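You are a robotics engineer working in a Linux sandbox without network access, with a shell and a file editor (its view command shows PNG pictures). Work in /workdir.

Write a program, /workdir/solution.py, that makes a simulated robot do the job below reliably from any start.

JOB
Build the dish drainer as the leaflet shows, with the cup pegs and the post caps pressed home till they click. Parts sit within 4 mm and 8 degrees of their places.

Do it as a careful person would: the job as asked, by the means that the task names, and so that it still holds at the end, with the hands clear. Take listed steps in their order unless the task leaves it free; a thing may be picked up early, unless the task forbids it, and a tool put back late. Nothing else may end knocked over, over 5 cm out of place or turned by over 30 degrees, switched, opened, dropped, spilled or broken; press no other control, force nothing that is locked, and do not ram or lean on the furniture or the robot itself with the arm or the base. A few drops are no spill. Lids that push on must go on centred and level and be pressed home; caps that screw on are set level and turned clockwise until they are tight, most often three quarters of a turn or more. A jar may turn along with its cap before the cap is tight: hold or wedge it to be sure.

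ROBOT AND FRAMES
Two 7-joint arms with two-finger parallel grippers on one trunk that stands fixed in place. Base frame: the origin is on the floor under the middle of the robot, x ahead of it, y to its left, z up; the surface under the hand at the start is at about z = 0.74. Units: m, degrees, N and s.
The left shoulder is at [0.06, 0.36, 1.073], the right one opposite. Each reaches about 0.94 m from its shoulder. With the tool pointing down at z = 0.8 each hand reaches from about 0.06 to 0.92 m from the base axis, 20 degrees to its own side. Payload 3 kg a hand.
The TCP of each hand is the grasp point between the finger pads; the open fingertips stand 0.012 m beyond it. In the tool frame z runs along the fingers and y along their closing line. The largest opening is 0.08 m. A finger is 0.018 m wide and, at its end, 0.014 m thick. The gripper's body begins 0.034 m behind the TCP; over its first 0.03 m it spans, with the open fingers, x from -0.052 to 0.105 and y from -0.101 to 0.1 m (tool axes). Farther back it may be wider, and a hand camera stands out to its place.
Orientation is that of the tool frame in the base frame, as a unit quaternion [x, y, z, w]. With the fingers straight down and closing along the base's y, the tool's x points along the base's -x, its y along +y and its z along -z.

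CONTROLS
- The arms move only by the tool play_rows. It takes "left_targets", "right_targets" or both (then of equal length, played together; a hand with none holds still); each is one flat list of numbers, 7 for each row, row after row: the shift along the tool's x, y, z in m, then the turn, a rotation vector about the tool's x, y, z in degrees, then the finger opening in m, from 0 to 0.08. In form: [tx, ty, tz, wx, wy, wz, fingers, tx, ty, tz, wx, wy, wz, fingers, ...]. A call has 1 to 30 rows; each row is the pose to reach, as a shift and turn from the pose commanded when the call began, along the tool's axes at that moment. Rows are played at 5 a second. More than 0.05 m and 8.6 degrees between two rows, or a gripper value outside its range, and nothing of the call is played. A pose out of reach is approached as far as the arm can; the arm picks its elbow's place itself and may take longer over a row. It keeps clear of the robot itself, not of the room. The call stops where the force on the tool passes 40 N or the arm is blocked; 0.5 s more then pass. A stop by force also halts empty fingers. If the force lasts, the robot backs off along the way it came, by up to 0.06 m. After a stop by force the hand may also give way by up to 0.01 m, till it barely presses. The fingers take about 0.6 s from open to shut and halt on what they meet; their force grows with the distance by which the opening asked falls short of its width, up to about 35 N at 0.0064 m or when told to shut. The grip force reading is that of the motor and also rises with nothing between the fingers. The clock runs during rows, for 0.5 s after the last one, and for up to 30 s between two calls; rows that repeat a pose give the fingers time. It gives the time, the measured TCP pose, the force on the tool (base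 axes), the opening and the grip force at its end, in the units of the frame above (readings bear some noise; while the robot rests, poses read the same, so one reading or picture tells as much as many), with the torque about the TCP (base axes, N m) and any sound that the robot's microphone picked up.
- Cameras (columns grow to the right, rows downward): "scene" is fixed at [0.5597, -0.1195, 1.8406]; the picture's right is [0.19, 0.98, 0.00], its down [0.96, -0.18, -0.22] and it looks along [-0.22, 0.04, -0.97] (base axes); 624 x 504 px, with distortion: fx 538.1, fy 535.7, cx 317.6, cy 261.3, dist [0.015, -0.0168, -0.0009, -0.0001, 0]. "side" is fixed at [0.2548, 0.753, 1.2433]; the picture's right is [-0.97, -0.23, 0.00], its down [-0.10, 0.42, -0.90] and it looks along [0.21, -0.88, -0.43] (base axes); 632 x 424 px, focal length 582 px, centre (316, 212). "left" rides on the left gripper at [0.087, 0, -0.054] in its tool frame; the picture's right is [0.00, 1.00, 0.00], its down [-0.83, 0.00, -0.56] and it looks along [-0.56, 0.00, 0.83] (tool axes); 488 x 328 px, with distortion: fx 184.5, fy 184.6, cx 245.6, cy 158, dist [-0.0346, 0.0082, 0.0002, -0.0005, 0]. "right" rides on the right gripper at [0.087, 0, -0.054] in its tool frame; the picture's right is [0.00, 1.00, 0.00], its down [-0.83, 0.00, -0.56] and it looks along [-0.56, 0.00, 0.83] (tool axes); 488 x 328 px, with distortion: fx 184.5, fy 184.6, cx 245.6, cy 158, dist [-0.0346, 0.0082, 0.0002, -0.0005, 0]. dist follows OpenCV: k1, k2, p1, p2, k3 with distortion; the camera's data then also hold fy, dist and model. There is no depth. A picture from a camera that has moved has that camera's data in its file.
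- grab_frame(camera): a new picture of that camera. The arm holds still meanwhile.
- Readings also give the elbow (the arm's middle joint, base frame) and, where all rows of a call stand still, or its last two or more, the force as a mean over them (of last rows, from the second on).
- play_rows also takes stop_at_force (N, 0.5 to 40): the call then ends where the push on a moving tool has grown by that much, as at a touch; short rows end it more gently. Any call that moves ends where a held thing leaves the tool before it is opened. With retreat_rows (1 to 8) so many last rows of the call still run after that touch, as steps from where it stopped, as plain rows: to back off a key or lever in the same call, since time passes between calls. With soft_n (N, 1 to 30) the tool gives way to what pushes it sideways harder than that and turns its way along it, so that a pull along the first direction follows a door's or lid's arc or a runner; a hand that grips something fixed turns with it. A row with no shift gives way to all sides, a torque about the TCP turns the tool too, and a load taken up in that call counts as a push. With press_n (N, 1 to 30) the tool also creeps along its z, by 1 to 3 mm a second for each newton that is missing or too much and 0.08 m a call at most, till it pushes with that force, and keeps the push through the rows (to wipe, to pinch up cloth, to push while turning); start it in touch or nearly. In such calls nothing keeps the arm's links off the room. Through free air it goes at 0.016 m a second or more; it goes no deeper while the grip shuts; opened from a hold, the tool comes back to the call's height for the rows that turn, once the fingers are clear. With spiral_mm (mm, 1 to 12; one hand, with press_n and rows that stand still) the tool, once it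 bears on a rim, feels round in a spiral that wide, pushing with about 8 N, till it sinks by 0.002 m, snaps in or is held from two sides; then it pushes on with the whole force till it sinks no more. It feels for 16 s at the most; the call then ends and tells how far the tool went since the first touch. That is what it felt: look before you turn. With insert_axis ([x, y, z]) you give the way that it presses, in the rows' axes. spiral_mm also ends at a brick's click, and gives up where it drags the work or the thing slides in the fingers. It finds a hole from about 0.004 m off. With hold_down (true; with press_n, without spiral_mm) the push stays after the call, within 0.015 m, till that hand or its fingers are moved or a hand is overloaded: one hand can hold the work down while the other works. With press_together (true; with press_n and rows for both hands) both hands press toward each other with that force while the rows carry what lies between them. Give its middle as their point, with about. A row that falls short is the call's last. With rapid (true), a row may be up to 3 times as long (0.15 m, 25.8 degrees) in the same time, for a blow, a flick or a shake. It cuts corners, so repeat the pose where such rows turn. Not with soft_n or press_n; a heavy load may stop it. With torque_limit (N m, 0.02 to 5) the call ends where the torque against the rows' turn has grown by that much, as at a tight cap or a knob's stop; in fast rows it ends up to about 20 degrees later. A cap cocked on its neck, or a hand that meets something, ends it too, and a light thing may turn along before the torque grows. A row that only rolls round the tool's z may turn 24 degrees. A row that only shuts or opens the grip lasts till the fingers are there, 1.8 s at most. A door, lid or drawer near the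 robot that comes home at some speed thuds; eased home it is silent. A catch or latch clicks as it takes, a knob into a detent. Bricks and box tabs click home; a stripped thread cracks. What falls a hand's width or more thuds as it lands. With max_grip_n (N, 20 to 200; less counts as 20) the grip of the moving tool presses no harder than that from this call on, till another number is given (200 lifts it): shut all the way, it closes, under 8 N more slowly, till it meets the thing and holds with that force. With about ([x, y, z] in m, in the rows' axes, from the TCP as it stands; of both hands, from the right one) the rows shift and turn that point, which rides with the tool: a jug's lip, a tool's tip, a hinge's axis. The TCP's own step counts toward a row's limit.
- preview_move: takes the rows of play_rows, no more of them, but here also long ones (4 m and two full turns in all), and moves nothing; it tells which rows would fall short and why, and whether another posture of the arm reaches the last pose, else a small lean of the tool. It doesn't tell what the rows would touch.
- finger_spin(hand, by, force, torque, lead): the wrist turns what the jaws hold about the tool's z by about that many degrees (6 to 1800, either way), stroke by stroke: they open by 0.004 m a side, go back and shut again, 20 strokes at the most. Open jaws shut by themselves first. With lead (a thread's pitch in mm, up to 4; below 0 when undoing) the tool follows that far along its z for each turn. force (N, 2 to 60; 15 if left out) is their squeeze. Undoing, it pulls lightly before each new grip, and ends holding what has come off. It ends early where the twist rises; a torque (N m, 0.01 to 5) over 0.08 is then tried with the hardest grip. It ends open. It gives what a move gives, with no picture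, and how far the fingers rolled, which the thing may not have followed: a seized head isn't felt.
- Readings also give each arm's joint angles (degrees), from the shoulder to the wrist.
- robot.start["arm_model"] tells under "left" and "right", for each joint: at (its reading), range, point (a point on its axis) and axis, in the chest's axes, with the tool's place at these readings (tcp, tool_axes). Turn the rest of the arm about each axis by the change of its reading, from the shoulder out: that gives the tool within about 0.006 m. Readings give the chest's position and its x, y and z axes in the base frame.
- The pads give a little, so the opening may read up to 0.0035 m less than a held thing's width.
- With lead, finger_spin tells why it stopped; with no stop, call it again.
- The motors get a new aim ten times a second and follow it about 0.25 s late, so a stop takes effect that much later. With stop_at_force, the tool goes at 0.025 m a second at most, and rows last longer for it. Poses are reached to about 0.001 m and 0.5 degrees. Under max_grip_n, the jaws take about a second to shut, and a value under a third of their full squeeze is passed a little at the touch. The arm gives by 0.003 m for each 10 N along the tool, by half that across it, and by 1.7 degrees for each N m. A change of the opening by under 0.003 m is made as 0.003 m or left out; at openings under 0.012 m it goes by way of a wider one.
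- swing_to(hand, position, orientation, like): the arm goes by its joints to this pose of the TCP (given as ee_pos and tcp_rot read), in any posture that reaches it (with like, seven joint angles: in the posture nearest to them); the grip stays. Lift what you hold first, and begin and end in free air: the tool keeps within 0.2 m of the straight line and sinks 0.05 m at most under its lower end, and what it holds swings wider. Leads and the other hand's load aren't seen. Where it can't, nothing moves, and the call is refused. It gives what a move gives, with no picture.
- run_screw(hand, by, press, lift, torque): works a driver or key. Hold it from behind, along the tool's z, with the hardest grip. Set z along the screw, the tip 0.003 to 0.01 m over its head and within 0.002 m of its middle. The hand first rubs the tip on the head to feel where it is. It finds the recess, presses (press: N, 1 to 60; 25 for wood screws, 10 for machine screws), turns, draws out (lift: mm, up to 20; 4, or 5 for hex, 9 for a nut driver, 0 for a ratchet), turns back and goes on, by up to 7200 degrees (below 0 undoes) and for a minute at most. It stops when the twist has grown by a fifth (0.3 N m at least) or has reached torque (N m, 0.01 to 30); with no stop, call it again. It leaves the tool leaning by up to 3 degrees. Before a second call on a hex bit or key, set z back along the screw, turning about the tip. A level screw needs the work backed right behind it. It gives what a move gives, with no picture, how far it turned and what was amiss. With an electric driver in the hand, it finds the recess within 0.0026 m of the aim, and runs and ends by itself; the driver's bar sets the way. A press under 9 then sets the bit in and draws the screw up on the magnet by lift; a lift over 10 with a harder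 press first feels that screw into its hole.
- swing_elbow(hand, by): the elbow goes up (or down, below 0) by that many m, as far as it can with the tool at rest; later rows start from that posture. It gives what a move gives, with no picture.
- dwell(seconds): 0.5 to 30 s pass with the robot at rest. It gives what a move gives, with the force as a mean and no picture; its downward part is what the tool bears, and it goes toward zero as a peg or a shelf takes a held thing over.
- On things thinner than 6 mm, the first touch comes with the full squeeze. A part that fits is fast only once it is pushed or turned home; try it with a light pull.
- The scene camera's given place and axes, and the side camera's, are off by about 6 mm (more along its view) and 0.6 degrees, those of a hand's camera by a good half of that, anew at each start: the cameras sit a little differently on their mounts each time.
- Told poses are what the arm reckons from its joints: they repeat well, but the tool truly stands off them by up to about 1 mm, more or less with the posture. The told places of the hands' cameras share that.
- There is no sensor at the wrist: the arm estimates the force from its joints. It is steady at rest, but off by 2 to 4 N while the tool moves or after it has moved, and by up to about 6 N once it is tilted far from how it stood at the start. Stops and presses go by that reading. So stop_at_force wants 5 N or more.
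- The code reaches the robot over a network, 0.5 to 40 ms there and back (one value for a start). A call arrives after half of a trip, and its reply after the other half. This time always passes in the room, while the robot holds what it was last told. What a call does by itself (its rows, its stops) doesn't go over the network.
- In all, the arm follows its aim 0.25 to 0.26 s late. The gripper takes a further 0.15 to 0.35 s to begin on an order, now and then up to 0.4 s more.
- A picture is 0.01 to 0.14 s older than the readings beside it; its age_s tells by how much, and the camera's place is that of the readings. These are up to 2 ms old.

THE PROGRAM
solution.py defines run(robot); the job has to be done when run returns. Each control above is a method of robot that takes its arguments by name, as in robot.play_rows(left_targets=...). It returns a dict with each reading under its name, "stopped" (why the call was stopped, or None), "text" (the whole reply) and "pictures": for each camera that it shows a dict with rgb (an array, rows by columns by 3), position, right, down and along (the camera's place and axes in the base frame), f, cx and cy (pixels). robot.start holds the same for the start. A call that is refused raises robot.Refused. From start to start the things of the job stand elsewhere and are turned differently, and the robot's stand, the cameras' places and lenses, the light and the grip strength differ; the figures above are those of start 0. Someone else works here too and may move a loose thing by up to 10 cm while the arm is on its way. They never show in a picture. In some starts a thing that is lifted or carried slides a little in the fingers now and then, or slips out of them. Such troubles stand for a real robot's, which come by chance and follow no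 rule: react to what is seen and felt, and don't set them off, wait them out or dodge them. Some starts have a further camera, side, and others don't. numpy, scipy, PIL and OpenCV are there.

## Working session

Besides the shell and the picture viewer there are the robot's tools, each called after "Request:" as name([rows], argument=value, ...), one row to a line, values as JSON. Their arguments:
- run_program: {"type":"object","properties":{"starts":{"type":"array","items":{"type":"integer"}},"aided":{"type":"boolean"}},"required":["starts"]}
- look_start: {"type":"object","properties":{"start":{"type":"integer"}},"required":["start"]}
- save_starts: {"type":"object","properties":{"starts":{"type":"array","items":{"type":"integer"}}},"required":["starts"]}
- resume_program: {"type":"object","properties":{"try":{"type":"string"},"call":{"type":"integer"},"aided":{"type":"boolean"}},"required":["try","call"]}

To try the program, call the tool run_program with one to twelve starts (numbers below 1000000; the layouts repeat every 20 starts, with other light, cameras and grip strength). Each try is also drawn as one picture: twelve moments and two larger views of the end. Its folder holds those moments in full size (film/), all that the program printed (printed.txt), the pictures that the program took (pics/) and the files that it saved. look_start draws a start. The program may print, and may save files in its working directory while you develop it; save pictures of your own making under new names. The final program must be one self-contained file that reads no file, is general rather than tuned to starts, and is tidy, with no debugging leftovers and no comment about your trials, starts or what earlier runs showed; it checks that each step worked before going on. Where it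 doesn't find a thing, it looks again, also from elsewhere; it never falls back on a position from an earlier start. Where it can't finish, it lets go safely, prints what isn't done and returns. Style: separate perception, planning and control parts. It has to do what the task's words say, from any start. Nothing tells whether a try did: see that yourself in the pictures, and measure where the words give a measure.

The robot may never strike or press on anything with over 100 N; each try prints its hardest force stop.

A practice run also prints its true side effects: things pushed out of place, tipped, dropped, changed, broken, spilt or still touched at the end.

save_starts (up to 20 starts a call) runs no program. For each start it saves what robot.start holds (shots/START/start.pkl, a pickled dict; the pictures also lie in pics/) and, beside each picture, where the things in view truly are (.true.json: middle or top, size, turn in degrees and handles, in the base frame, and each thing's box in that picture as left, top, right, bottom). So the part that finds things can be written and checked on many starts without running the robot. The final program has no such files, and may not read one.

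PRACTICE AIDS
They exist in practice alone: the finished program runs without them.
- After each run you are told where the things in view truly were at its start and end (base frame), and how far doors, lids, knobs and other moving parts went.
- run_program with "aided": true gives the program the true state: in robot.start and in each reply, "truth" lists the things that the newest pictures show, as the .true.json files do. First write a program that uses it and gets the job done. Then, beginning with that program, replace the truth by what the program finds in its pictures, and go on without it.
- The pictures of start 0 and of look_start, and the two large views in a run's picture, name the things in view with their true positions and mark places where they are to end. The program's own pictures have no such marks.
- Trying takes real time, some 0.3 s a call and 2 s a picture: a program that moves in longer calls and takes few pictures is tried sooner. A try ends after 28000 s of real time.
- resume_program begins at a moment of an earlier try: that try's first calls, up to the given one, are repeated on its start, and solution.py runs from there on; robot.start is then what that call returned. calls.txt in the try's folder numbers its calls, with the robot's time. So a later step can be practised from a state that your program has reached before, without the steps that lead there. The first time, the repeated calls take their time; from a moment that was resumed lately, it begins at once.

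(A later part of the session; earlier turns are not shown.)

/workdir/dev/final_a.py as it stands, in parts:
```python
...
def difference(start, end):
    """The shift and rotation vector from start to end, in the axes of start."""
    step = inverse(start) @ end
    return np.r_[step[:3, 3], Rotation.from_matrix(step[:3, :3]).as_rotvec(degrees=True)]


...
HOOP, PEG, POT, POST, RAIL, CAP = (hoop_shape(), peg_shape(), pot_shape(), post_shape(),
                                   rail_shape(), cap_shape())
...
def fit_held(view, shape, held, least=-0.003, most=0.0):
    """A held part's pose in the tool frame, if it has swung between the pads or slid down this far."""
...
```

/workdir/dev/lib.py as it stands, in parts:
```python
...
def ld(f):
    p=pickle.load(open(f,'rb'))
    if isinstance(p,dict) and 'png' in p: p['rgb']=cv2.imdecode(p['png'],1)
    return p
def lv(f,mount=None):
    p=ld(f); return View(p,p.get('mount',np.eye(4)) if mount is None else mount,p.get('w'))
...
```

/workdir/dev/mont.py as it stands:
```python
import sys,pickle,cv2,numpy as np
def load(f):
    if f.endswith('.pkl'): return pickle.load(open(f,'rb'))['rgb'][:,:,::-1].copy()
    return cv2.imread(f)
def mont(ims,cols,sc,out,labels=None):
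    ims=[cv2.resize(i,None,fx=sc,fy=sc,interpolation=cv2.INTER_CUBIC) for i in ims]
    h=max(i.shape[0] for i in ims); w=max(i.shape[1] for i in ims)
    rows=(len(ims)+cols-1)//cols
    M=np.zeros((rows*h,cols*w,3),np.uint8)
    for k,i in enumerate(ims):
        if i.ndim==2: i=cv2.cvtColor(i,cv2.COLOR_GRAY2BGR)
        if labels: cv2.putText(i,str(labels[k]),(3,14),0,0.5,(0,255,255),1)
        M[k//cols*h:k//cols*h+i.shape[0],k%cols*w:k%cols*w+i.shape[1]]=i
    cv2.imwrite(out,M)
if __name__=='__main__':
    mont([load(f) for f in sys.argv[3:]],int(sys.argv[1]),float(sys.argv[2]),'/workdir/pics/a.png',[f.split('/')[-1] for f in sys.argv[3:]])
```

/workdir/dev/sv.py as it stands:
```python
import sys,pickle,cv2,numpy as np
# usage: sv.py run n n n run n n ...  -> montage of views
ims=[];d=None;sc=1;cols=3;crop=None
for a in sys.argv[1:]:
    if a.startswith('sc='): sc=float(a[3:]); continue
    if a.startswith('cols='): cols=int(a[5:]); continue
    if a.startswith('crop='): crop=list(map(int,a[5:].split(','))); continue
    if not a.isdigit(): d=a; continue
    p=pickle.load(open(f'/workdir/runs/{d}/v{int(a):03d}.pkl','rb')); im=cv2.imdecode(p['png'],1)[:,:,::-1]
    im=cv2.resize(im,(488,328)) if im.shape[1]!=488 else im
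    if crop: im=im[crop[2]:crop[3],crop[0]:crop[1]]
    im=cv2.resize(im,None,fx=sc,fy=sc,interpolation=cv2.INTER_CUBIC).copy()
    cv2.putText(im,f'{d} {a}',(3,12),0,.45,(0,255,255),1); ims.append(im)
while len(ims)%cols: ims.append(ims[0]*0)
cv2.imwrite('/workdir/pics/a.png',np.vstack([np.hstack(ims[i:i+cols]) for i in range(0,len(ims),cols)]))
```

```bash
cd /workdir; cp dev/final_a.py solution.py; cut -c1-200 runs/048_start78/log.txt | head -60
```

```text
300    elbow right -0.172 [24 -37 -60 134 -33 71 -18]
300    raised right -0.055 [-13 -19 -30 135 -11 62 -36] [0.7 0.5 -0.6 -229 115 344]
300 HUNT corner post [0.65 -0.26 0.9]
300    elbow right -0.055 [-13 -19 -30 135 -11 62 -36]
305    stray corner post [0.69 -0.22 0.82] 1 0.83 500 True True
305    stray corner post [0.69 -0.22 0.82] 0 0.82 499 False True
305    stray corner post [0.52 -0.14 0.87] 131 0.58 226 True True
305    elbow right 0.002 [3 8 -3 118 0 70 -1]
310  base (0.6102 -0.0556 0.7416 0.7)|0.81,1178
310    stray corner post [0.69 -0.22 0.82] 0 0.78 496 True True
310    stray corner post [0.69 -0.22 0.82] 0 0.78 535 False True
310 FOUND corner post [0.69 -0.22 0.82] 0 None
310 INSTALL corner post 1 left 2.0 (0.6365 0.2286 0.7440 0.1) lean 10 [0.9 t300 o30] [0.1 t345 o30]
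310    elbow right -0.045 [-18 -18 -26 135 -9 62 -38]
310    elbow left 0.039 [-22 -18 -22 136 -8 62 -39]
311  high (0.6370 0.2269 0.7446 -59.9)|0.86,131 [0.23 0.11]
312  low (0.6371 0.2263 0.7446 -59.9)|0.89,134 (0.6361 0.2274 0.7463 -59.9)|0.86,264 [-0 0.26]
312  grip 0.0151 [-0.6 0 1.6]
313   route [0.64 0.23 0.69 0.11] [0.89 0.89 0.89 0.91]
314    hold 0.0065 [-0.01 0.15 -17.3 0 0 0] 0.43
314  base (0.6127 -0.0562 0.7404 0.7)|0.84,399
314    ! left [] stopped in row 2 (left hand): F (0.6902 0.1101 0.9100 165.5) [0.4 0.1 -0.5]
315    hold 0.0065 [0 0.59 -14.5 0 0 -0] 0.35
315  base (0.6127 -0.0562 0.7402 0.7)|0.81,756
315    ! left [] stopped in row 4 (left hand): F (0.6941 0.1097 0.9092 165.9) [0.7 1.6 0]
315    push 0.8407 (0.6941 0.1097 0.9092 165.9) [0.7 1.6 0]
315  seated 56.5 0 [1.32 -0.01]
316    hold 0.0065 [0 -0.03 -17 0 -0 -0] 0.34
316  error [1.51 0.53 56.6 0.2 -0.15 0.31]
316   route [0.69 0.11 0.69 0.11] [0.95]
317    hold 0.0065 [-0.01 0.73 -16.8 0 0 -0] 0.48
317  base (0.6127 -0.0565 0.7402 0.7)|0.80,369
318    hold 0.0065 [0.01 0.3 -18.1 0 -0 -0] 0.36
318  base (0.6127 -0.0565 0.7403 0.7)|0.80,757
318    ! left [] stopped in row 10 (left hand): F (0.6936 0.1085 0.8942 165.4) [-0.5 -0.2 -1.1]
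318    push 0.8408 (0.6936 0.1085 0.8942 165.4) [-0.5 -0.2 -1.1]
318    ! left [] stopped in row 10 (left hand): it sank and bears again, or is held from two sides (0.6961 0.1070 0.8890 165.3) [0.4 1 -0.2]
318    ! left [] stopped in row 4 (left hand): F (0.6970 0.1067 0.8888 165.3) [0.5 0 -0.3]
318    push 0.8408 (0.6970 0.1067 0.8888 165.3) [0.5 0 -0.3]
318  seated 36.0 0 [4.21 -2.8]
319    hold 0.0068 [0.01 0.82 -18.4 0 -0 -0] 0.33
319  error [5.02 -1.64 36.1 -0.02 -0.06 -0.24]
319   route [0.7 0.11 0.69 0.11] [0.93]
320    hold 0.0068 [0 0.67 -17.3 0 0 -0] 0.6
320  base (0.6125 -0.0564 0.7401 0.7)|0.83,368
321    hold 0.0068 [0.01 0.8 -16.7 0 -0 -0] 0.59
321  base (0.6126 -0.0565 0.7401 0.7)|0.82,722
321    ! left [] stopped in row 13 (left hand): F (0.6932 0.1085 0.8873 165.9) [-0.6 1.5 -0.4]
321    push 0.8573 (0.6932 0.1085 0.8873 165.9) [-0.6 1.5 -0.4]
321    ! left [] stopped in row 6 (left hand): F (0.6918 0.1082 0.8831 165.5) [0.2 1 1.4]
321    push 0.8573 (0.6918 0.1082 0.8831 165.5) [0.2 1 1.4]
321  seated 13.9 0 [-0.57 -0.51]
322    hold 0.0068 [-0.01 0.16 -16.6 0 0 0] 0.51
322  error [0.38 -0.71 14.1 0.16 -0.34 -0.24]
322   route [0.69 0.11 0.69 0.11] [0.92]
323    hold 0.0068 [-0.03 -0.27 -17.3 -0 0 0] 0.54
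323  base (0.6126 -0.0565 0.7400 0.8)|0.78,359
324    hold 0.0068 [-0.01 0.21 -16.6 0 0 0] 0.41
324  base (0.6127 -0.0564 0.7400 0.8)|0.74,750
324    ! left [] stopped in row 15 (left hand): F (0.6935 0.1098 0.8826 165.6) [0.5 1.7 0.3]
```

```bash
cd /workdir; sed -n 61,90p runs/048_start78/log.txt | cut -c1-200; python3 dev/sv.py sc=1 cols=3 048_start78 313 314 315 316 317 319 320 322 325; sed -n 245,275p dev/p1_models.py; grep -n "^POST\b\|^PEG\b" -B1 -A6 dev/p1_models.py
```

```text
324    push 0.8405 (0.6935 0.1098 0.8826 165.6) [0.5 1.7 0.3]
324    ! left [] stopped in row 4 (left hand): F (0.6986 0.1074 0.8807 165.6) [-0.4 1.7 -0.1]
324    push 0.8405 (0.6986 0.1074 0.8807 165.6) [-0.4 1.7 -0.1]
324  seated 28.2 0 [5.97 -2.14]
325    hold 0.0068 [0 0.3 -17 0 -0 -0] 0.46
325  error [6.92 0.15 11.2 0.2 -0.36 -0.11]
325 TROUBLE a corner post does not go home
325 LAY corner post (0.6364 0.2268 0.8478 119.8) [-60.2 10.4 0.1] 0
325   route [0.7 0.11 0.64 0.23] [0.92 0.89 0.89 0.9]
325    ! left [] stopped in row 3 (left hand): F (0.6372 0.2262 0.8874 119.7) [1 0 -1.3]
325 TROUBLE the hand did not get to its place
325 LAY corner post (0.4748 0.2800 0.8076 90.8) [-89.2 60 -0] 50
325   route [0.64 0.23 0.61 0.18 0.47 0.28] [0.89 0.89 0.89 0.88 0.87 0.86]
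325    push 0.8056 (0.4741 0.2809 0.8061 90.4) [1.8 0.7 0.2]
326    elbow left 0.072 [-5 -21 -37 135 -14 63 -34]
326 HUNT corner post [0.47 0.31 0.78]
326    elbow left 0.072 [-5 -21 -37 135 -14 63 -34]
331    stray corner post [0.47 0.35 0.75] 90 0.76 681 True True
331    stray corner post [0.47 0.35 0.75] 90 0.75 681 False True
331    stray corner post [0.47 0.34 0.72] 28 0.55 568 True False
331    stray corner post [0.47 0.31 0.69] 20 0.52 552 True False
331    stray corner post [0.48 0.34 0.73] 36 0.52 578 True False
331    elbow left 0.002 [22 -17 -0 147 6 64 18]
336    stray corner post [0.47 0.35 0.75] 91 0.74 676 True True
336    stray corner post [0.47 0.35 0.75] 91 0.73 677 False True
336    stray corner post [0.47 0.4 0.69] 8 0.51 549 True False
336 FOUND corner post [0.47 0.35 0.75] 91 None
336    elbow left 0.085 [-0 -23 -41 135 -17 63 -32]
# How a part is held and fitted.
#   height, width, yaw: the TCP's height over its foot, its width there, and the tool's yaw on it
#   swing, slide: how far the hand's camera can follow it, should it swing or slide down between the pads
#   entry: how deep it goes into or over its seat
#   margin: how high the hand may end with the part yet seated; None where only a click tells
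Handling = namedtuple("Handling", "height width yaw swing slide entry margin")
HANDLING = {HOOP: Handling(0.084, 0.013, 0, 15, 0, 0.018, 0.013),
            PEG: Handling(0.079, 0.013, 0, 0, 0, 0.015, None),
            POT: Handling(0.083, 0.054, 0, 0, 0.024, 0.011, 0.005),
            POST: Handling(0.101, 0.016, 0, 0, 0, 0.019, 0.014),
            RAIL: Handling(0.0145, 0.019, 90, 6, 0.01, 0.026, 0.005),
            CAP: Handling(0.0145, 0.023, 0, 0, 0, 0.012, None)}


def restyled(shape, *layers):
    """The same part with other edges."""
    return Shape(shape.name, shape.solids, layers, symmetry=shape.symmetry)


def pot_ends():
    arcs = []
    for z, way in ((0, 1), (100, -1)):
        ring = round_edge(27, z, WHITE)
        arcs.append(chosen(ring._replace(inward=0 * ring.inward + (0, 0, way)), ring.points[:, 0] < -0.012))
    return joined(arcs)


# A hoop from close by, and metal parts as they mirror the light when they lie with their -x side up.
HELD_HOOP = restyled(HOOP, Contour(HOOP.solids[0], LIGHT, step=30),
                     *hoop_wires((2, 14, 26, 36, 45, 53, 60, 65), spaced(0, 60, 4), False))
SLEEVE = restyled(HOOP, Contour(HOOP.solids[0], WHITE, step=1.5))
```

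View /workdir/pics/a.png

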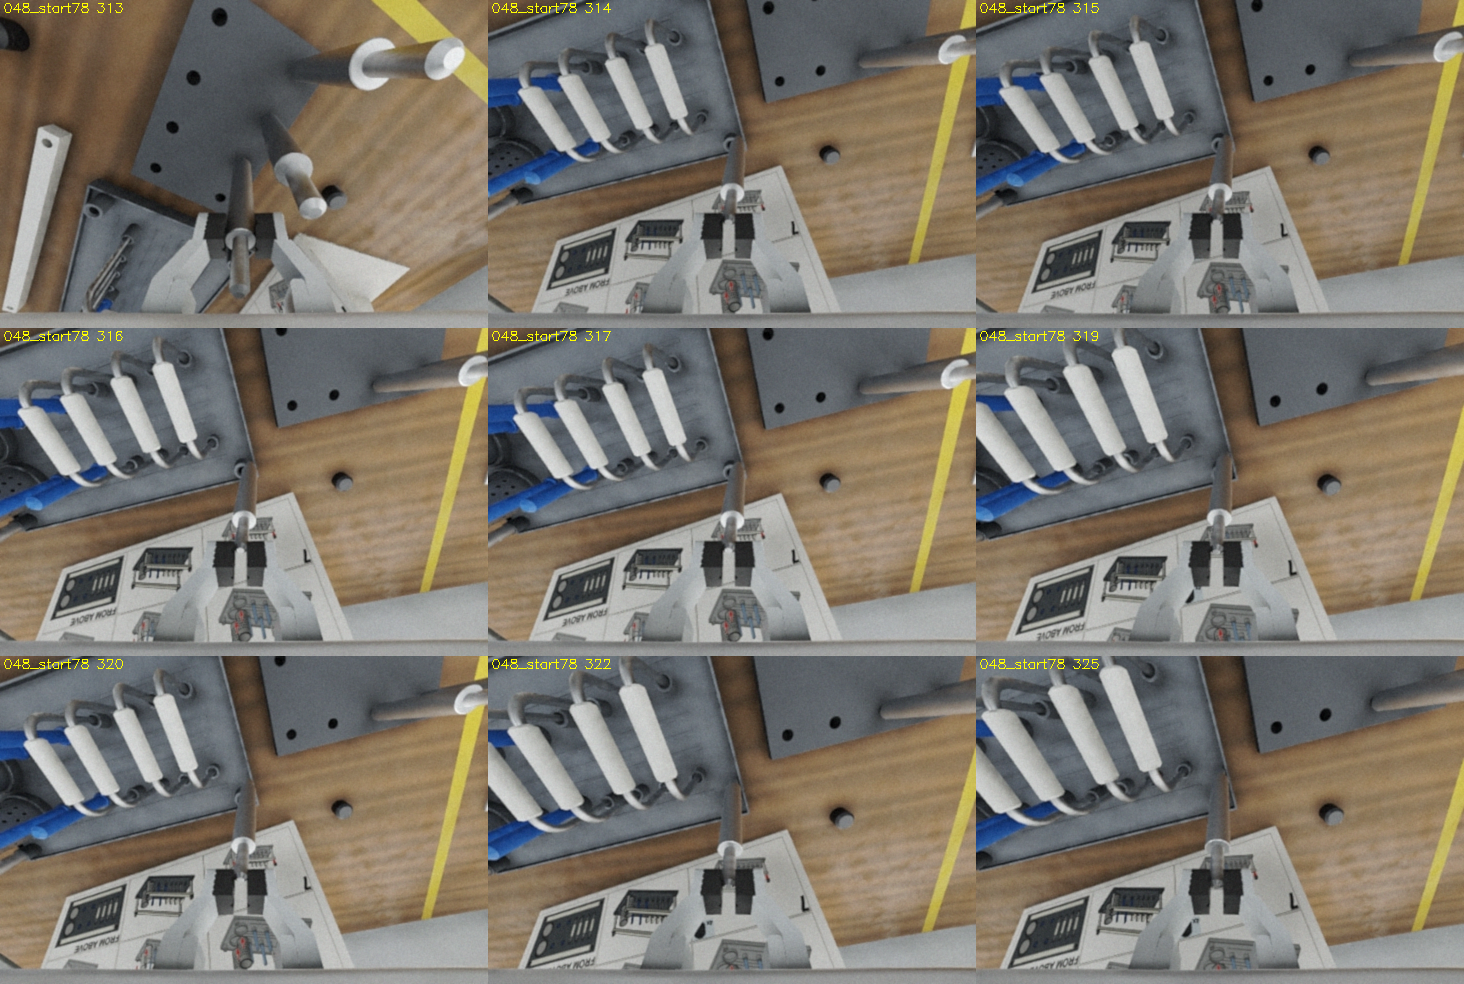

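```bash
cd /workdir/runs; grep -E "hold 0.00[0-9]" 0[2-4]*/log.txt | awk '{print $1}' | cut -d: -f1 | uniq -c; grep -E "hold 0.00[0-9]" 0[3-4]*/log.txt | grep -v 048_ | cut -c1-120 | head -30; echo; grep -E "NUDGE" -A8 040_start202/log.txt | cut -c1-220 | head -50; sed -n 150,200p ../dev/p1_models.py
```

```text
      3 022_start10/log.txt
      3 022_start3/log.txt
      3 025_start5/log.txt
      6 033_start36/log.txt
      3 033_start37/log.txt
      3 037_start51/log.txt
      3 039_start61/log.txt
      3 039_start62/log.txt
     12 048_start78/log.txt
033_start36/log.txt:106    hold 0.0072 [0.02 0.28 -24.6 -0 -0 0] 0.81
033_start36/log.txt:107    hold 0.0072 [0 0.3 -24.6 -0 -0 0] 0.83
033_start36/log.txt:108    hold 0.0072 [0.03 -0.11 -25.4 -0 -0 -0] 0.65
033_start36/log.txt:114    hold 0.0067 [0.05 0.14 -32 -0 -0 0] 0.81
033_start36/log.txt:115    hold 0.0067 [0.03 0.1 -31.9 -0 -0 0] 0.83
033_start36/log.txt:116    hold 0.0067 [0.01 -0.16 -32.2 -0 -0 -0] 0.87
033_start37/log.txt:222    hold 0.007 [-0.03 0.11 -30.6 -0 -0 0] 0.77
033_start37/log.txt:223    hold 0.007 [-0.03 0.11 -30.6 -0 -0 0] 0.79
033_start37/log.txt:224    hold 0.007 [-0.04 0.2 -30.8 -0 -0 0] 0.84
037_start51/log.txt:126    hold 0.0068 [0.03 -0.19 -26.7 -0 0 0] 0.75
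037_start51/log.txt:127    hold 0.0068 [0.02 -0.2 -26.5 -0 -0 -0] 0.78
037_start51/log.txt:128    hold 0.0067 [0.01 0.07 -27 -0 0 0] 0.86
039_start61/log.txt:115    hold 0.0073 [0 0.04 -16.4 -0 0 0] 0.76
039_start61/log.txt:116    hold 0.0073 [-0 0.06 -16.4 -0 0 0] 0.8
039_start61/log.txt:117    hold 0.0073 [-0.01 0.11 -16.5 -0 0 0] 0.87
039_start62/log.txt:173    hold 0.0071 [0.01 0.6 -29.1 0 0 0] 0.81
039_start62/log.txt:174    hold 0.0071 [0.01 0.58 -29.2 0 -0 -0] 0.76
039_start62/log.txt:175    hold 0.0072 [-0.04 0.71 -29.4 0 0 -0] 0.83

    lines = [square_edge(200, 364, 16, GREY), square_edge(196, 360, 16, DARK)]
    for x, y, z, outer, inner in sockets:
        lines += [round_edge(outer, z, LIGHT, x, y), round_edge(inner, z, DARK, x, y)]
    solids = [np.r_[block(196, 360, 10), lines[0].points, lines[1].points]]
    solids += [turned((outer, 10), (outer, z), x=x, y=y) for x, y, z, outer, _ in sockets]
    return Shape("base", solids, lines, mark=lines[0], symmetry=360)


def hoop_wires(heights, angles, glossy):
    """A hoop's two legs, with points at these heights and at these angles along their bends."""
    line = [(42, 0, z) for z in heights] + [(24 + 18 * np.cos(a), 0, 69.5 + 18 * np.sin(a)) for a in np.radians(angles)]
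    return [Wire(np.array(line) * (side, MM, MM), 3 * MM, glossy) for side in (-MM, MM)]


def hoop_shape():
    sleeve = carry(pose(z=87.5 * MM, pitch=90), turned((4.9, -25.3), (6.5, -23.7), (6.5, 23.7), (4.9, 25.3)))
    legs = [turned((2.2, 0), (3, 1), (3, 70), x=x) for x in (-42, 42)]
    bends = [np.r_[circle(3, 70, 42 * side), circle(3, 84, 36 * side), circle(3, 90, 27 * side)]
             for side in (-1, 1)]
    layers = [Contour(sleeve, LIGHT, step=1.5)] + hoop_wires(spaced(2, 66, 4), spaced(0, 75, 15), True)
    return Shape("plate hoop", [sleeve] + legs + bends, layers, symmetry=180)


def peg_shape():
    stem, collar = turned((6.5, 18), (6.5, 92.4), (3.6, 96)), turned((8.7, 16.5), (8.7, 17.6))
    foot = turned((3, 0), (4, 1.5), (4, 16))
    return Shape("cup peg", [stem, collar, foot],
                 [Contour(stem, BLUE, 26), Contour(collar, BLUE), Contour(foot, BLUE, -1, 14)])


def post_shape():
    shaft, pin = turned((7.9, 19), (7.9, 104)), turned((3.6, 104), (3.6, 128), (2.2, 130))
    foot = turned((3, 0), (4, 1.5), (4, 19))
    layers = [Contour(pin, ANY, 112, step=1), round_edge(7.9, 104, LIGHT), Contour(shaft, ANY, 0, 98, 3),
              Contour(foot, ANY, -1, 14)]
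    return Shape("corner post", [shaft, pin, foot], layers)


def pot_shape():
    wall = turned((27, 0), (27, 100))
    rim = [round_edge(26.9, 100, LIGHT), round_edge(24, 100, DARK)]
    return Shape("cutlery pot", [wall], rim + [Contour(wall, ANY, -1, 90, 4)], mark=joined(rim))


def rail_shape():
    bar = block(19, 354, 14)
    holes = [round_edge(4.8, z, DARK, y=y) for y in (-165, 165) for z in (0, 14)]
    return Shape("side rail", [bar], holes + [Contour(bar, LIGHT, step=5)],
                 mark=square_edge(19, 354, 14, LIGHT), symmetry=180)
```

```bash
cd /workdir/dev; sed -n 1,150p p1_models.py; sed -n 100,194p p2_perception.py
```

```text
# ---------------------------------------------------------------------------
# Models of the things, in mm, each with its origin under its middle
# ---------------------------------------------------------------------------

# What tells an edge's inner side from its outer one: weights on red, green and blue.
LIGHT, DARK, BLUE, GREY, BLACK, WHITE, ANY = range(7)
CUES = np.array([[1, 1, 1], [-1, -1, -1], [-2, 0, 2], [-3, 0, 4.5], [-3, 0, 1.2], [0, 0, 3], [0, 0, 0]]) / 3

Edges = namedtuple("Edges", "points along inward cue")
Contour = namedtuple("Contour", "solid cue lowest highest step", defaults=(-1, 1000, 2))
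Wire = namedtuple("Wire", "line radius glossy")


def joined(groups):
    return Edges(*(np.concatenate(column) for column in zip(*groups)))


def chosen(edges, mask):
    return Edges(*(column[mask] for column in edges))


def circle(radius, z, x=0.0, y=0.0, count=None):
    angles = np.linspace(0, 2 * np.pi, count or max(32, int(radius * 2)), endpoint=False)
    return np.c_[x + radius * np.cos(angles), y + radius * np.sin(angles), 0 * angles + z] * MM


def round_edge(radius, z, cue, x=0.0, y=0.0):
    points = circle(radius, z, x, y)
    inward = unit(points.mean(0) - points)
    return Edges(points, np.cross(inward, [0, 0, 1]), inward, np.full(len(points), cue))


def polygon_edge(corners, cue, step):
    """Evenly spaced edge points round a closed convex polygon."""
    sides = np.roll(corners, -1, 0) - corners
    lengths = np.linalg.norm(sides, axis=1)
    ends = np.cumsum(lengths)
    places = np.arange(step / 2, ends[-1], step)
    side = np.searchsorted(ends, places)
    along = unit(sides[side])
    points = corners[side] + along * (places - ends[side] + lengths[side])[:, None]
    inward = corners.mean(0) - points
    inward -= along * (inward * along).sum(1, keepdims=True)
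    return Edges(points, along, unit(inward), np.full(len(points), cue))


def square_edge(length_x, length_y, z, cue):
    corners = np.array([[i * length_x / 2, j * length_y / 2, z]
                        for i, j in ((1, 1), (-1, 1), (-1, -1), (1, -1))])
    return polygon_edge(corners * MM, cue, 5 * MM)


def turned(*profile, x=0.0, y=0.0):
    """Surface points of a convex body of revolution, from (radius, height) pairs."""
    rings = []
    for (r0, z0), (r1, z1) in zip(profile, profile[1:]):
        for z in spaced(z0, z1, 6):
            rings.append(circle(np.interp(z, [z0, z1], [r0, r1]), z, x, y, 32))
    return np.concatenate(rings)


def block(length_x, length_y, height):
    """Points on the top of a box and round its foot."""
    top = [[x, y, height] for x in spaced(-length_x / 2, length_x / 2, 6)
           for y in spaced(-length_y / 2, length_y / 2, 6)]
    return np.r_[np.array(top) * MM, square_edge(length_x, length_y, 0, ANY).points]


def highest(points):
    """The highest of these points over each small patch of ground."""
    points = points[np.argsort(-points[:, 2])]
    return points[np.unique(np.round(points[:, :2] / (2 * MM)), axis=0, return_index=True)[1]]


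def silhouette(solid, eye):
    """The points of a convex solid that make its outline as seen from the eye, in order."""
    rays = solid - eye
    ahead = unit(rays.mean(0))
    across = np.linalg.svd(ahead[None])[2][1:]
    flat = rays @ across.T / np.maximum(rays @ ahead, MM)[:, None]
    return solid[cv2.convexHull(flat.astype(np.float32), returnPoints=False).ravel()]


def wire_edges(wire, eye):
    """The two flanks of a bent wire; of a glossy one, only the middle shows where it lies across the view."""
    along = unit(np.gradient(wire.line, axis=0))
    across = np.cross(along, unit(wire.line - eye))
    shines = (np.linalg.norm(across, axis=1) > 0.8) & wire.glossy
    radius = wire.radius * np.where(shines, 0.75, 1)[:, None]
    return joined([Edges(wire.line + side * radius, along, -side, np.where(shines, WHITE, ANY))
                   for side in (unit(across), -unit(across))])


def within(outline, eye, points):
    sides = (points - eye) @ np.cross(outline - eye, np.roll(outline, -1, 0) - eye).T
    return (sides > 0).all(1) | (sides < 0).all(1)


class Shape:
    """Convex solids, for clearance and occlusion, and the edges that a camera sees of them.

    Layers run from the top down, and a contour hides what lies behind it in later layers.
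    A flat layer shows from above, or from below if it lies on the underside.
    The mark is a flat outline, as seen from above, by which the thing is searched for.
    """

    def __init__(self, name, solids, layers, mark=None, symmetry=0):
        self.name, self.solids, self.layers, self.mark, self.symmetry = name, solids, layers, mark, symmetry
        self.points = np.concatenate(solids)
        self.tops = highest(self.points)
        self.box = np.array([[self.points.min(0), self.points.max(0)]])
        self.height, self.floor = self.tops[:, 2].max(), -1.0

    def sunk(self, depth):
        """The same shape, with its feet hidden in their holes."""
        shape = copy.copy(self)
        shape.floor = depth
        return shape

    def edges(self, eye):
        groups, screens = [], []
        for layer in self.layers:
            edges, own = layer, []
            if isinstance(layer, Contour):
                own = [silhouette(layer.solid, eye)]
                edges = polygon_edge(own[0], layer.cue, layer.step * MM)
                heights = edges.points[:, 2] / MM
                edges = chosen(edges, (heights >= layer.lowest) & (heights <= layer.highest))
            elif isinstance(layer, Wire):
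                edges = wire_edges(layer, eye)
            elif not np.ptp(layer.points[:, 2]) and (eye[2] - layer.points[0, 2]) * (layer.points[0, 2] - MM) < 0:
                continue
            for screen in screens:
                edges = chosen(edges, ~within(screen, eye, edges.points))
            groups.append(chosen(edges, edges.points[:, 2] > self.floor))
            screens += own
        return joined(groups)


def places(xs, ys, z):
    return [pose(x * MM, y * MM, z * MM) for x in xs for y in ys]


def base_shape():
    sockets = ([(x, y, 28.2, 7.3, 5.2) for x in (-42, 42) for y in (38, 72, 106, 140)]
               + [(x, y, 25.4, 9.7, 7.1) for x in (-38, 38) for y in (-62, -4)]
               + [(x, y, 30.0, 9.9, 7.0) for x in (-82, 82) for y in (-165, 165)]
               + [(x, -126, 20.5, 32.2, 27.6) for x in (-34, 34)])
    lines = [square_edge(200, 364, 16, GREY), square_edge(196, 360, 16, DARK)]
        image = self.rgb if image is None else image
        return cv2.remap(image, pixels.astype(np.float32), None, cv2.INTER_CUBIC)

    def visible_edges(self, shape, place, cover):
        """The model's edge points in view, with their pixels and inward normals in the picture."""
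        edges = shape.edges(carry(inverse(place), self.eye))
        edges = chosen(edges, self.sees(carry(place, edges.points), cover))
        pixels = self.project(carry(place, edges.points))
        along = self.project(carry(place, edges.points + edges.along * 1e-4)) - pixels
        inward = self.project(carry(place, edges.points + edges.inward * 1e-4)) - pixels
        normals = unit(along[:, ::-1] * [1, -1])
        return edges, pixels, normals * np.where((normals * inward).sum(1, keepdims=True) < 0, -1, 1)


def contrast(inner, outer, cue):
    """How strongly the colours on the two sides speak for an edge of this kind."""
    step = inner - outer
    signed = np.einsum("n...c,nc->n...", step, CUES[cue])
    unsigned = np.sqrt((step ** 2).mean(-1))
    is_any = (cue == ANY).reshape(-1, *[1] * (signed.ndim - 1))
    return np.where(is_any, unsigned, signed)


def trace(view, pixels, normals, cue, reach):
    """Along each normal: the offset of the best edge in pixels, and whether it is a clear one."""
    steps = np.arange(-reach - 1, reach + 1.01, 0.25)
    light = view.sample(pixels[:, None] + steps[:, None] * normals[:, None], view.light)
    level = np.maximum(light.mean((1, 2)), 1e-4)
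    response = contrast(light[:, 6:], light[:, :-6], cue) / (GAMMA * level[:, None])
    steps = steps[3:-3]
    peaks = np.zeros(response.shape, bool)
    peaks[:, 1:-1] = (response[:, 1:-1] >= response[:, :-2]) & (response[:, 1:-1] > response[:, 2:])
    ranked = np.where(peaks, response * np.exp(-0.5 * (steps / reach) ** 2), -np.inf)
    best, rows = np.clip(ranked.argmax(1), 1, len(steps) - 2), np.arange(len(pixels))
    before, peak, after = (response[rows, best + k] for k in (-1, 0, 1))
    offsets = steps[best] + 0.125 * (before - after) / np.minimum(before - 2 * peak + after, -1e-9)
    clear = peaks[rows, best] & (peak > 0.03 + 0.01 / level ** (1 / GAMMA))
    return np.where(clear, offsets, 0.0), clear


def adjust(residuals, values, spread):
    """One robust Gauss-Newton step on pixel residuals, with a prior that draws the values to zero."""
    now = residuals(values)
    slopes = np.stack([residuals(values + step) - now for step in np.diag(spread) * 1e-3], 1) * 1e3
    change = np.zeros(len(values))
    for scale in (2.0, 1.0, 0.5, 0.4, 0.4):
        weights = 4 / (1 + ((now + slopes @ change) / scale) ** 2)
        normal = slopes.T @ (slopes * weights[:, None]) + np.eye(len(values))
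        change = -np.linalg.solve(normal, slopes.T @ (weights * now) + values / spread)
    return values + change * spread


def match(view, shape, place, cover, reach):
    """Model points, their normals, the edge pixels found for them, and the count of points tried."""
    edges, pixels, normals = view.visible_edges(shape, place, cover)
    if not len(pixels):
        return edges.points, normals, pixels, 0
    offsets, clear = trace(view, pixels, normals, edges.cue, reach)
    found = pixels + offsets[:, None] * normals
    return edges.points[clear], normals[clear], found[clear], len(pixels)


def freed(shape):
    """The spread for a standing thing whose height is measured too."""
    return (FLAT if shape.symmetry else ROUND) + (0, 0, 0.001, 0, 0, 0)


def nudges(turns=(0,), heights=(0,)):
    return [pose(z=height, yaw=turn) for turn in turns for height in heights]


def leanings(shape):
    """The ways in which a part may lean in its holes."""
    return [pose(roll=lean) for lean in ((0, -2.5, 2.5, -5, 5) if shape is HOOP else (0,))]


def scan(views, covers, shape, guesses, shifts=np.zeros((1, 3))):
    """The guess, and its shift along its own axes, that puts the most contrast on the model's edges."""
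    best_score, best = -np.inf, guesses[0]
    for place in guesses:
        total, count = np.zeros(len(shifts)), 10
        for view, cover in zip(views, covers):
            edges, _, normals = view.visible_edges(shape, place, cover)
            if len(normals):
                keep = slice(None, None, 1 + len(normals) * len(views) // 200)
                edges, normals = chosen(edges, keep), normals[keep, None]
                pixels = view.project(carry(place, edges.points[:, None] + shifts))
                inner, outer = view.sample(pixels + 0.8 * normals), view.sample(pixels - 0.8 * normals)
                strength = contrast(inner, outer, edges.cue) / (20 + (inner + outer).mean(-1) / 2)
                total, count = total + np.tanh(3 * strength).sum(0), count + len(normals)
        if total.max() / count > best_score:
            best_score, best = total.max() / count, place @ pose(*shifts[total.argmax()])
    return best
```

```bash
cd /workdir/dev; python3 brief.py 02 03 04 all | grep -E "^==|I peg" | awk '/^==/{r=$2;next} {n=0; for(i=1;i<=NF;i++) if($i ~ /^s-?[0-9]/){n++; split(substr($i,2),a,","); if(a[1]>5||a[1]<1||a[2]==0) bad=1}; tot++; if(bad) print r, substr($0,1,110); bad=0} END{print tot}'
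cat > t51.py <<'E'
from lib import *
cases=[('048_start78',n) for n in (314,315,316,317,318,319,320,322,325)]+[('033_start36',106),('033_start36',114),('033_start37',222),('037_start51',126),('039_start61',115),('039_start62',173)]
for d,n in cases:
    f='../runs/%s/v%03d.pkl'%(d,n)
    try: v=lv(f); _,held,_=ld(f.replace('/v','/h'))
    except Exception as e: print(d,n,e); continue
    out=[]
    for most in (0.036,0.042):
        r=fit_held(v,POST,held,0.015,most); out.append('%s %.2f/%d'%(difference(held,r.pose)[:3]*1e3,r.support,r.count))
    print(d,n,*out)
E
python3 t51.py
```

```text
048_start78 314 [ -0.0092   0.1467 -17.3189] 0.43/72 [  0.0091   0.7049 -42.361 ] 0.50/112
048_start78 315 [  0.0002   0.5914 -14.4861] 0.35/72 [  0.0148   0.985  -42.4772] 0.54/112
048_start78 316 [  0.0009  -0.0271 -16.9813] 0.34/71 [  0.0198   0.846  -42.5421] 0.50/112
048_start78 317 [ -0.0075   0.7318 -16.8321] 0.48/71 [  0.0039   0.9724 -42.5705] 0.58/113
048_start78 318 [  0.0085   0.3003 -18.1479] 0.36/73 [ -0.0139   0.968  -42.7336] 0.44/113
048_start78 319 [  0.009    0.8263 -18.393 ] 0.33/75 [ -0.0362   1.2588 -44.4368] 0.64/118
048_start78 320 [  0.0037   0.6708 -17.286 ] 0.60/72 [  0.0037   0.6708 -17.286 ] 0.60/72
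048_start78 322 [ -0.0089   0.1612 -16.6487] 0.51/71 [ -0.0142   0.1441 -40.3517] 0.58/106
048_start78 325 [  0.0023   0.2982 -17.0245] 0.46/71 [  0.0023   0.2982 -17.0245] 0.46/71
033_start36 106 [  0.0174   0.2798 -24.5797] 0.81/105 [  0.0174   0.2798 -24.5797] 0.81/105
033_start36 114 [  0.05     0.141  -31.9788] 0.81/111 [  0.05     0.141  -31.9788] 0.81/111
033_start37 222 [ -0.0277   0.1099 -30.5827] 0.77/108 [ -0.0277   0.1099 -30.5827] 0.77/108
037_start51 126 [  0.0275  -0.1892 -26.7042] 0.75/105 [  0.0275  -0.1892 -26.7042] 0.75/105
039_start61 115 [  0.0045   0.0341 -16.4464] 0.76/85 [  0.0045   0.0341 -16.4464] 0.76/85
039_start62 173 [  0.0095   0.6051 -29.0974] 0.81/100 [  0.0095   0.6051 -29.0974] 0.81/100Traceback (most recent call last):
  File "/workdir/dev/brief.py", line 8, in <module>
    for l in open(d+'/log.txt'):
             ~~~~^^^^^^^^^^^^^^
FileNotFoundError: [Errno 2] No such file or directory: '/workdir/runs/020_start6/log.txt'
```

```bash
cd /workdir/dev; sed -i 's|^    print(.==.|    if not glob.glob(d+"/log.txt"): continue\n&|' brief.py; python3 brief.py 02 03 04 all 2>&1 | grep -E "^==|I peg" | awk '/^==/{r=$2;next} {n=0; for(i=1;i<=NF;i++) if($i ~ /^s-?[0-9]/){n++; split(substr($i,2),a,","); if(a[1]>5||a[1]<1||a[2]==0) bad=1}; tot++; if(bad) print r, substr($0,1,110); bad=0} END{print tot}'; grep -l NUDGE ../runs/*/log.txt; grep -h "NUDGE" -A7 ../runs/040_start20*/log.txt | cut -c1-230 | head -60
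```

```text
022_start10 067 I peg1 l c1.4 s18.6,1
022_start10 081 I peg3 r c1.0 s18.7,1
022_start6 073 I peg1 l c1.4 s17.6,0 s-2.1,1
022_start8 054 I peg1 l c1.4 s0.7,1
022_start8 068 I peg3 l c1.1 s0.5,1
023_start19 057 I peg0 r c1.7 s0.7,1
023_start19 078 I peg3 l c1.1 s0.9,1
023_start8 075 I peg2 r c1.2 s17.1,0 !082ight [] stopped in row 10 (right hand): it sank and bears again, or is held from
024_start0 105 I peg1 r c1.4 s0.8,1
024_start12 059 I peg1 r c1.4 s0.8,1
024_start14 099 I peg1 l c0.7 103 SWING right (0.3808 -0.6801 1.0804 -179.7) [54 53 -114 131 48 82 -83] s-0.3,1
024_start7 282 I peg1 r c0.2 286 SWING left (0.3804 0.6793 1.0800 180.0) [-151 43 117 133 -39 74 -14] s-0.0,1
025_start14 065 I peg1 r c1.4 s0.8,1
025_start5 108 I peg0 l c1.4 s0.9,1
025_start5 115 I peg1 l c1.4 s0.6,1
025_start5 129 I peg3 r c1.1 129 SWING right (0.3801 -0.6801 1.0797 180.0) [-134 70 115 130 -59 95 1] s0.8,1
026_start16 047 I peg0 l c1.4 s0.8,1
029_start0 133 I peg1 r c0.1 s0.4,1
029_start18 159 I peg3 r c0.7 162:low0.59 s0.5,1
029_start4 078 I peg2 r c0.7 s0.8,1
029_start9 111 I peg1 l c0.6 s-0.2,1
030_start22 052 I peg0 r c1.5 s0.9,1
030_start22 073 I peg3 l c1.2 s0.2,1
030_start26 055 I peg0 l c1.4 s0.9,1
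030_start29 061 I peg0 r c1.5 s0.9,1
030_start30 064 I peg1 l c1.5 s0.7,1
030_start30 071 I peg2 l c1.4 s0.9,1
030_start30 078 I peg3 l c1.1 s0.5,1
030_start31 066 I peg2 l c1.5 s0.9,1
033_start32 057 I peg0 r c1.4 s0.7,1
033_start32 064 I peg1 l c1.5 s14.7,1
033_start33 057 I peg0 l c1.4 s0.9,1
033_start33 064 I peg1 l c1.4 s0.9,1
033_start33 078 I peg3 l c1.1 s0.6,1
033_start36 061 I peg2 l c1.4 s0.8,1
033_start37 178 I peg3 r c0.1 s0.9,1
033_start39 071 I peg2 l c1.5 s10.5,1
033_start39 078 I peg3 l c1.1 s0.8,1
033_start40 068 I peg3 l c1.1 s0.5,1
033_start42 052 I peg0 r c1.5 s0.4,1
033_start42 073 I peg3 l c1.2 s0.4,1
033_start43 076 I peg2 l c1.3 s13.2,0 s1.9,1
036_start11 071 I peg2 l c1.5 s0.7,1
036_start3 130 I peg1 l c0.2 s0.8,1
036_start5 066 I peg0 r c1.5 s0.7,1
036_start5 073 I peg1 l c1.4 s0.8,1
036_start5 087 I peg3 l c1.1 s0.6,1
037_start44 078 I peg3 l c1.1 s0.9,1
037_start45 078 I peg3 l c1.1 s0.8,1
037_start46 073 I peg3 l c1.1 s0.2,1
037_start49 076 I peg1 r c1.7 s13.5,1
037_start51 076 I peg2 l c1.5 s0.8,1
037_start54 055 I peg0 r c1.5 s14.5,1
037_start54 076 I peg3 l c1.1 s0.7,1
037_start55 064 I peg2 l c1.4 s0.7,1
037_start55 071 I peg3 l c1.1 s0.8,1
039_start56 092 I peg3 l c1.1 s0.7,1
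039_start57 097 I peg1 l c1.4 s18.0,1
039_start58 073 I peg3 l c1.0 s0.9,1
039_start59 057 I peg0 r c1.5 s0.9,1
039_start60 061 I peg2 l c1.4 s8.9,1
039_start60 130 I peg3 r c0.3 s0.7,1
039_start61 067 I peg0 r c1.5 s0.7,1
039_start61 074 I peg1 r c1.7 s0.5,1
039_start65 064 I peg1 l c1.4 s0.7,1
039_start65 078 I peg3 l c1.1 s0.9,1
039_start67 066 I peg2 l c1.4 s13.4,1
040_start200 490 I peg2 l c0.6 s-2.4,1
040_start201 184 I peg3 r c0.7 s0.7,1
040_start203 173 I peg1 r c0.6 s-0.1,1
040_start204 139 I peg0 r c2.1 s15.9,0 !147ight [] stopped in row 10 (right hand): it sank and bears again, or is held from
040_start204 162 I peg0 l c1.6 s-0.1,1
040_start204 170 I peg1 l c1.4 s0.6,1
040_start204 199 I peg2 r c0.1 s0.8,1
040_start204 224 I peg3 r c0.1 short short 228 SWING left (0.3774 0.6805 1.0801 -179.9) [-152 43 117 133 -39 74 -14] s0.5,1
040_start205 181 I peg2 l c1.4 s0.8,1
040_start205 188 I peg3 l c1.1 188 SWING left (0.3801 0.6793 1.0789 179.9) [-135 69 114 130 -58 94 0] s0.6,1
043_start78 066 I peg0 r c1.5 s27.2,0 s19.9,0 s15.8,0 s3.1,0 077 TROUBLE a cup peg does not go home 077 LAY cup peg (0.564
043_start78 189 I peg2 l c0.1 s-0.0,1
402
../runs/029_start0/log.txt
../runs/030_start26/log.txt
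../runs/033_start32/log.txt
../runs/033_start41/log.txt
../runs/036_start3/log.txt
../runs/036_start5/log.txt
../runs/037_start53/log.txt
../runs/039_start60/log.txt
../runs/040_start201/log.txt
../runs/040_start204/log.txt
../runs/040_start205/log.txt
../runs/043_start78/log.txt
137 NUDGE cup peg right (0.3854 -0.1793 0.7672 -148.4) [31.6 -0 -0] [-1.99 3.24 0] True
137    elbow right -0.002 [-0 2 25 152 8 40 18]
137    ! right [] stopped in row 11 (right hand): F (0.3855 -0.1790 0.7653 -148.7) [0.8 1 0.9]
137    push 0.7622 (0.3855 -0.1790 0.7653 -148.7) [0.8 1 0.9]
139 TROUBLE a cup peg has gone astray
139    elbow right -0.035 [-23 -18 -21 135 -7 61 -40]
139 HUNT cup peg [0.38 -0.13 0.75]
139    elbow right -0.035 [-23 -18 -21 135 -7 61 -40]
--
149 NUDGE cup peg left (0.3781 -0.1745 0.7669 168.5) [-11.5 -0 -0] [-1.27 1.92 0] True
149    elbow right -0.032 [-25 -18 -19 135 -6 62 -40]
149    elbow left -0.028 [-63 -17 17 135 5 62 -49]
149    ! left [] stopped in row 11 (left hand): F (0.3783 -0.1741 0.7661 168.4) [-1.4 -0.3 0.9]
149    push 0.7619 (0.3783 -0.1741 0.7661 168.4) [-1.4 -0.3 0.9]
151 TROUBLE a cup peg has gone astray
151    elbow left -0.02 [-58 -17 12 136 4 61 -48]
151 HUNT cup peg [0.38 -0.13 0.75]
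--
052 NUDGE plate hoop right (0.5020 -0.2396 0.7665 -131.6) [48.4 -0 0] [1.79 2.02 0] False
052    elbow right 0.007 [18 18 -3 129 6 48 10]
052    push 0.7665 (0.5027 -0.2392 0.7665 -131.6) [0.4 1.7 1.8]
054 TROUBLE a plate hoop has gone astray
054    elbow right -0.054 [-14 -19 -29 136 -11 62 -36]
054 HUNT plate hoop [0.54 -0.17 0.76]
054    elbow right -0.054 [-14 -19 -29 136 -11 62 -36]
059    stray plate hoop [0.55 -0.16 0.76] 89 0.92 714 True True
--
077 NUDGE cup peg left (0.3819 -0.0437 0.7729 174.6) [-5.45 -0 0] [-1.22 -12.7 -0] True
077    elbow right -0.049 [-15 -19 -28 135 -10 62 -37]
077    elbow left 0.038 [-22 -18 -22 136 -7 61 -40]
077    ! left [] stopped in row 11 (left hand): F (0.3824 -0.0443 0.7705 174.8) [1.5 1.5 0.1]
077    push 0.7679 (0.3824 -0.0443 0.7705 174.8) [1.5 1.5 0.1]
079 TROUBLE a cup peg has gone astray
079    elbow left 0.045 [-16 -18 -27 135 -9 62 -38]
079 HUNT cup peg [0.37 -0.12 0.75]
--
089 NUDGE cup peg left (0.3816 -0.0553 0.7733 175.7) [-4.33 -0 0] [-0.85 -11.3 -0] True
089    elbow right -0.039 [-21 -18 -22 135 -8 62 -38]
089    elbow left 0.045 [-16 -18 -27 135 -9 62 -38]
089    ! left [] stopped in row 11 (left hand): F (0.3828 -0.0545 0.7704 175.5) [1.7 0.9 0.1]
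089    push 0.7683 (0.3828 -0.0545 0.7704 175.5) [1.7 0.9 0.1]
091 TROUBLE a cup peg has gone astray
091    elbow left 0.057 [-11 -19 -32 135 -11 62 -36]
091 HUNT cup peg [0.38 -0.13 0.75]
--
101 NUDGE cup peg left (0.3817 -0.0677 0.7734 175.8) [-4.19 -0 0] [-1.74 -1.5 0] True
101    elbow right -0.03 [-27 -18 -17 136 -6 61 -40]
101    elbow left 0.057 [-11 -19 -32 135 -11 62 -36]
101    ! left [] stopped in row 11 (left hand): F (0.3819 -0.0675 0.7703 175.8) [0 1.1 0.2]
101    push 0.7684 (0.3819 -0.0675 0.7703 175.8) [0 1.1 0.2]
103 TROUBLE a cup peg has gone astray
103    elbow left 0.058 [-10 -19 -33 135 -11 62 -36]
103 HUNT cup peg [0.37 -0.09 0.75]
--
113 NUDGE cup peg right (0.3813 -0.0693 0.7732 176.0) [-3.96 -0 -0] [-0.78 -11.3 -0] True
113    elbow right -0.007 [17 8 16 149 10 36 24]
113    ! right [] stopped in row 11 (right hand): F (0.3816 -0.0694 0.7694 176.0) [0.4 0.1 1.7]
113    push 0.7682 (0.3816 -0.0694 0.7694 176.0) [0.4 0.1 1.7]
115 TROUBLE a cup peg has gone astray
115    elbow right -0.063 [-10 -20 -33 135 -12 62 -35]
```

```bash
cd /workdir/runs; grep -h " ! " 03*/log.txt 04*/log.txt | sed -E 's/.*\] ?//; ' | head -0; grep " ! " 03*/log.txt 04*/log.txt | grep -v "hand): F (\|left the tool\|sank and\|\] *(0\." | cut -c1-260 | head -20
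```

```text
033_start41/log.txt:190    ! left [] stopped in row 1 (left hand): the force on the tool passed its limit at 40 N (the readings are from after the stop) (0.3660 -0.0766 0.7554 42.3) [0.4 2 0.2]
040_start205/log.txt:126    ! right [] stopped in row 27 (right hand): the force on the tool passed its limit at 40 N (the readings are from after the stop) (0.3717 -0.2976 0.7533 178.3) [-5.7 2.3 -4.6]
040_start205/log.txt:127    ! right [] stopped in row 1 (right hand): the force on the tool passed its limit at 40 N (the readings are from after the stop) (0.3732 -0.2961 0.7517 178.1) [1.2 -1.6 0.6]
```

```bash
cd /workdir/runs; grep -n -B8 -A4 "passed its limit" 033_start41/log.txt 040_start205/log.txt | cut -c1-210 | sed 's/^[0-9]*_start[0-9]*.log.txt//'; grep -h "NUDGE" -A5 029_start0/log.txt 030_start26/log.txt 033_start32/log.txt 036_start[35]/log.txt 037_start53/log.txt 039_start60/log.txt 043*/log.txt | grep -E "NUDGE|FOUND|!" | cut -c1-150
```

```text
-332-187    stray post cap [0.41 -0.01 0.75] 1 0.9 404 True True
-333-187    stray post cap [0.41 -0.01 0.75] 1 0.79 276 False True
-334-187 FOUND post cap [0.41 -0.01 0.75] 0 None
-335-187 RESCUE side rail 1 left 19.2 False skew -45 [] [-1.46 124 14.7] [-138 15 -0] 0.0618700576850888
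-336-187    elbow right -0.037 [-21 -18 -22 135 -7 61 -39]
-337-187    elbow left 0.052 [-14 -19 -29 135 -10 62 -37]
-338-189  lying (0.3601 -0.2002 0.7424 -3.0)|0.99,343 [-0.33 1.05 2.38] None
-339-190  lying (0.3601 -0.2000 0.7423 -3.0)|0.99,426 [-0.04 0.24 2.35] None
:340:190    ! left [] stopped in row 1 (left hand): the force on the tool passed its limit at 40 N (the readings are from after the stop) (0.3660 -0.0766 0.7554 42.3) [0.4 2 0.2]
-341-190  grip 0.0195 [0.4 2 0.2]
-342-191 LAY side rail (0.3275 -0.1255 0.7687 85.2) [-94.8 -0 -0] 15
-343-191   route [0.37 -0.08 0.33 -0.13] [0.87 0.88 0.88 0.88]
-344-191    ! left [] stopped in row 13 (left hand): F (0.3267 -0.1251 0.7691 85.2) [-0.3 2 0.8]
--
-215-125    stray cup peg [0.38 -0.11 0.75] 93 0.66 463 False True
-216-125    stray cup peg [0.39 -0.14 0.71] 23 0.52 331 True False
-217-125    stray cup peg [0.39 -0.07 0.71] 17 0.52 391 True False
-218-125 FOUND cup peg [0.38 -0.11 0.75] 93 true [-85.6 -279 -43.4] 0
-219-125 NUDGE cup peg right (0.3809 -0.0889 0.7708 178.2) [-1.81 -0 -0] [-0.69 -21.8 -0] True
-220-125    elbow right -0.009 [10 6 21 151 9 36 23]
-221-125    ! right [] stopped in row 11 (right hand): F (0.3812 -0.0895 0.7689 178.2) [1.9 0.2 1.8]
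-222-125    push 0.7658 (0.3812 -0.0895 0.7689 178.2) [1.9 0.2 1.8]
:223:126    ! right [] stopped in row 27 (right hand): the force on the tool passed its limit at 40 N (the readings are from after the stop) (0.3717 -0.2976 0.7533 178.3) [-5.7 2.3 -4.6]
:224:127    ! right [] stopped in row 1 (right hand): the force on the tool passed its limit at 40 N (the readings are from after the stop) (0.3732 -0.2961 0.7517 178.1) [1.2 -1.6 0.6]
-225-127 TROUBLE a cup peg has gone astray
-226-127    elbow right -0.026 [-28 -17 -15 135 -5 61 -41]
-227-127 HUNT cup peg [0.38 -0.21 0.75]
-228-127    elbow right -0.026 [-28 -17 -15 135 -5 61 -41]
067 NUDGE cup peg right (0.3581 -0.0489 0.7584 -177.3) [2.72 -20 0] [0.11 -2.3 -0] False
079 NUDGE cup peg right (0.3591 -0.0645 0.7584 -177.6) [2.43 -20 0] [0.1 -2.3 -0] False
091 NUDGE cup peg right (0.3601 -0.0820 0.7584 -178.1) [1.9 -20 0] [0.08 -2.3 -0] False
103 NUDGE cup peg right (0.3604 -0.0986 0.7598 -178.6) [1.41 -20 0] [0.06 -2.3 -0] False
192 NUDGE corner post left (0.3497 0.0742 0.7560 -180.0) [0.0102 -0 -0] [0 -2.3 -0] False
204 NUDGE corner post left (0.3483 0.0554 0.7561 -179.7) [0.29 -0 -0] [0.01 -2.3 -0] False
187 NUDGE side rail right (0.5770 -0.1786 0.8375 178.8) [-1.22 -0 -0] [0.11 5.3 0] True
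192 NUDGE post cap right (0.5775 0.0859 0.7730 -38.6) [141 40 0] [1.43 1.8 0] True
192    ! right [] stopped in row 11 (right hand): F (0.5779 0.0859 0.7728 -38.4) [-1.8 0.1 1]
099 NUDGE cup peg right (0.3548 -0.0450 0.7712 -136.4) [43.6 -0 -0] [-1.67 -1.59 0] True
099    ! right [] stopped in row 11 (right hand): F (0.3550 -0.0451 0.7694 -136.3) [-1.6 1.1 0.5]
173 NUDGE side rail right (0.3838 -0.1420 0.7560 -178.9) [1.09 -0 0] [-2.7 -0.05 0] False
182 NUDGE side rail left (0.3252 -0.2149 0.7660 136.2) [-43.8 -0 0] [1.59 1.66 0] True
182    ! left [] stopped in row 11 (left hand): F (0.3260 -0.2156 0.7664 136.1) [1 0.3 3.2]
205 NUDGE side rail right (0.3640 -0.1155 0.7560 -178.7) [1.31 -0 0] [-2.7 -0.06 0] False
081 NUDGE cup peg right (0.3796 -0.1734 0.7576 -176.3) [3.71 -0 -0] [-0.66 10.2 0] False
131 NUDGE cup peg left (0.4850 0.0570 0.7566 -179.3) [0.7 -0 -0] [0.11 -8.7 0] False
```

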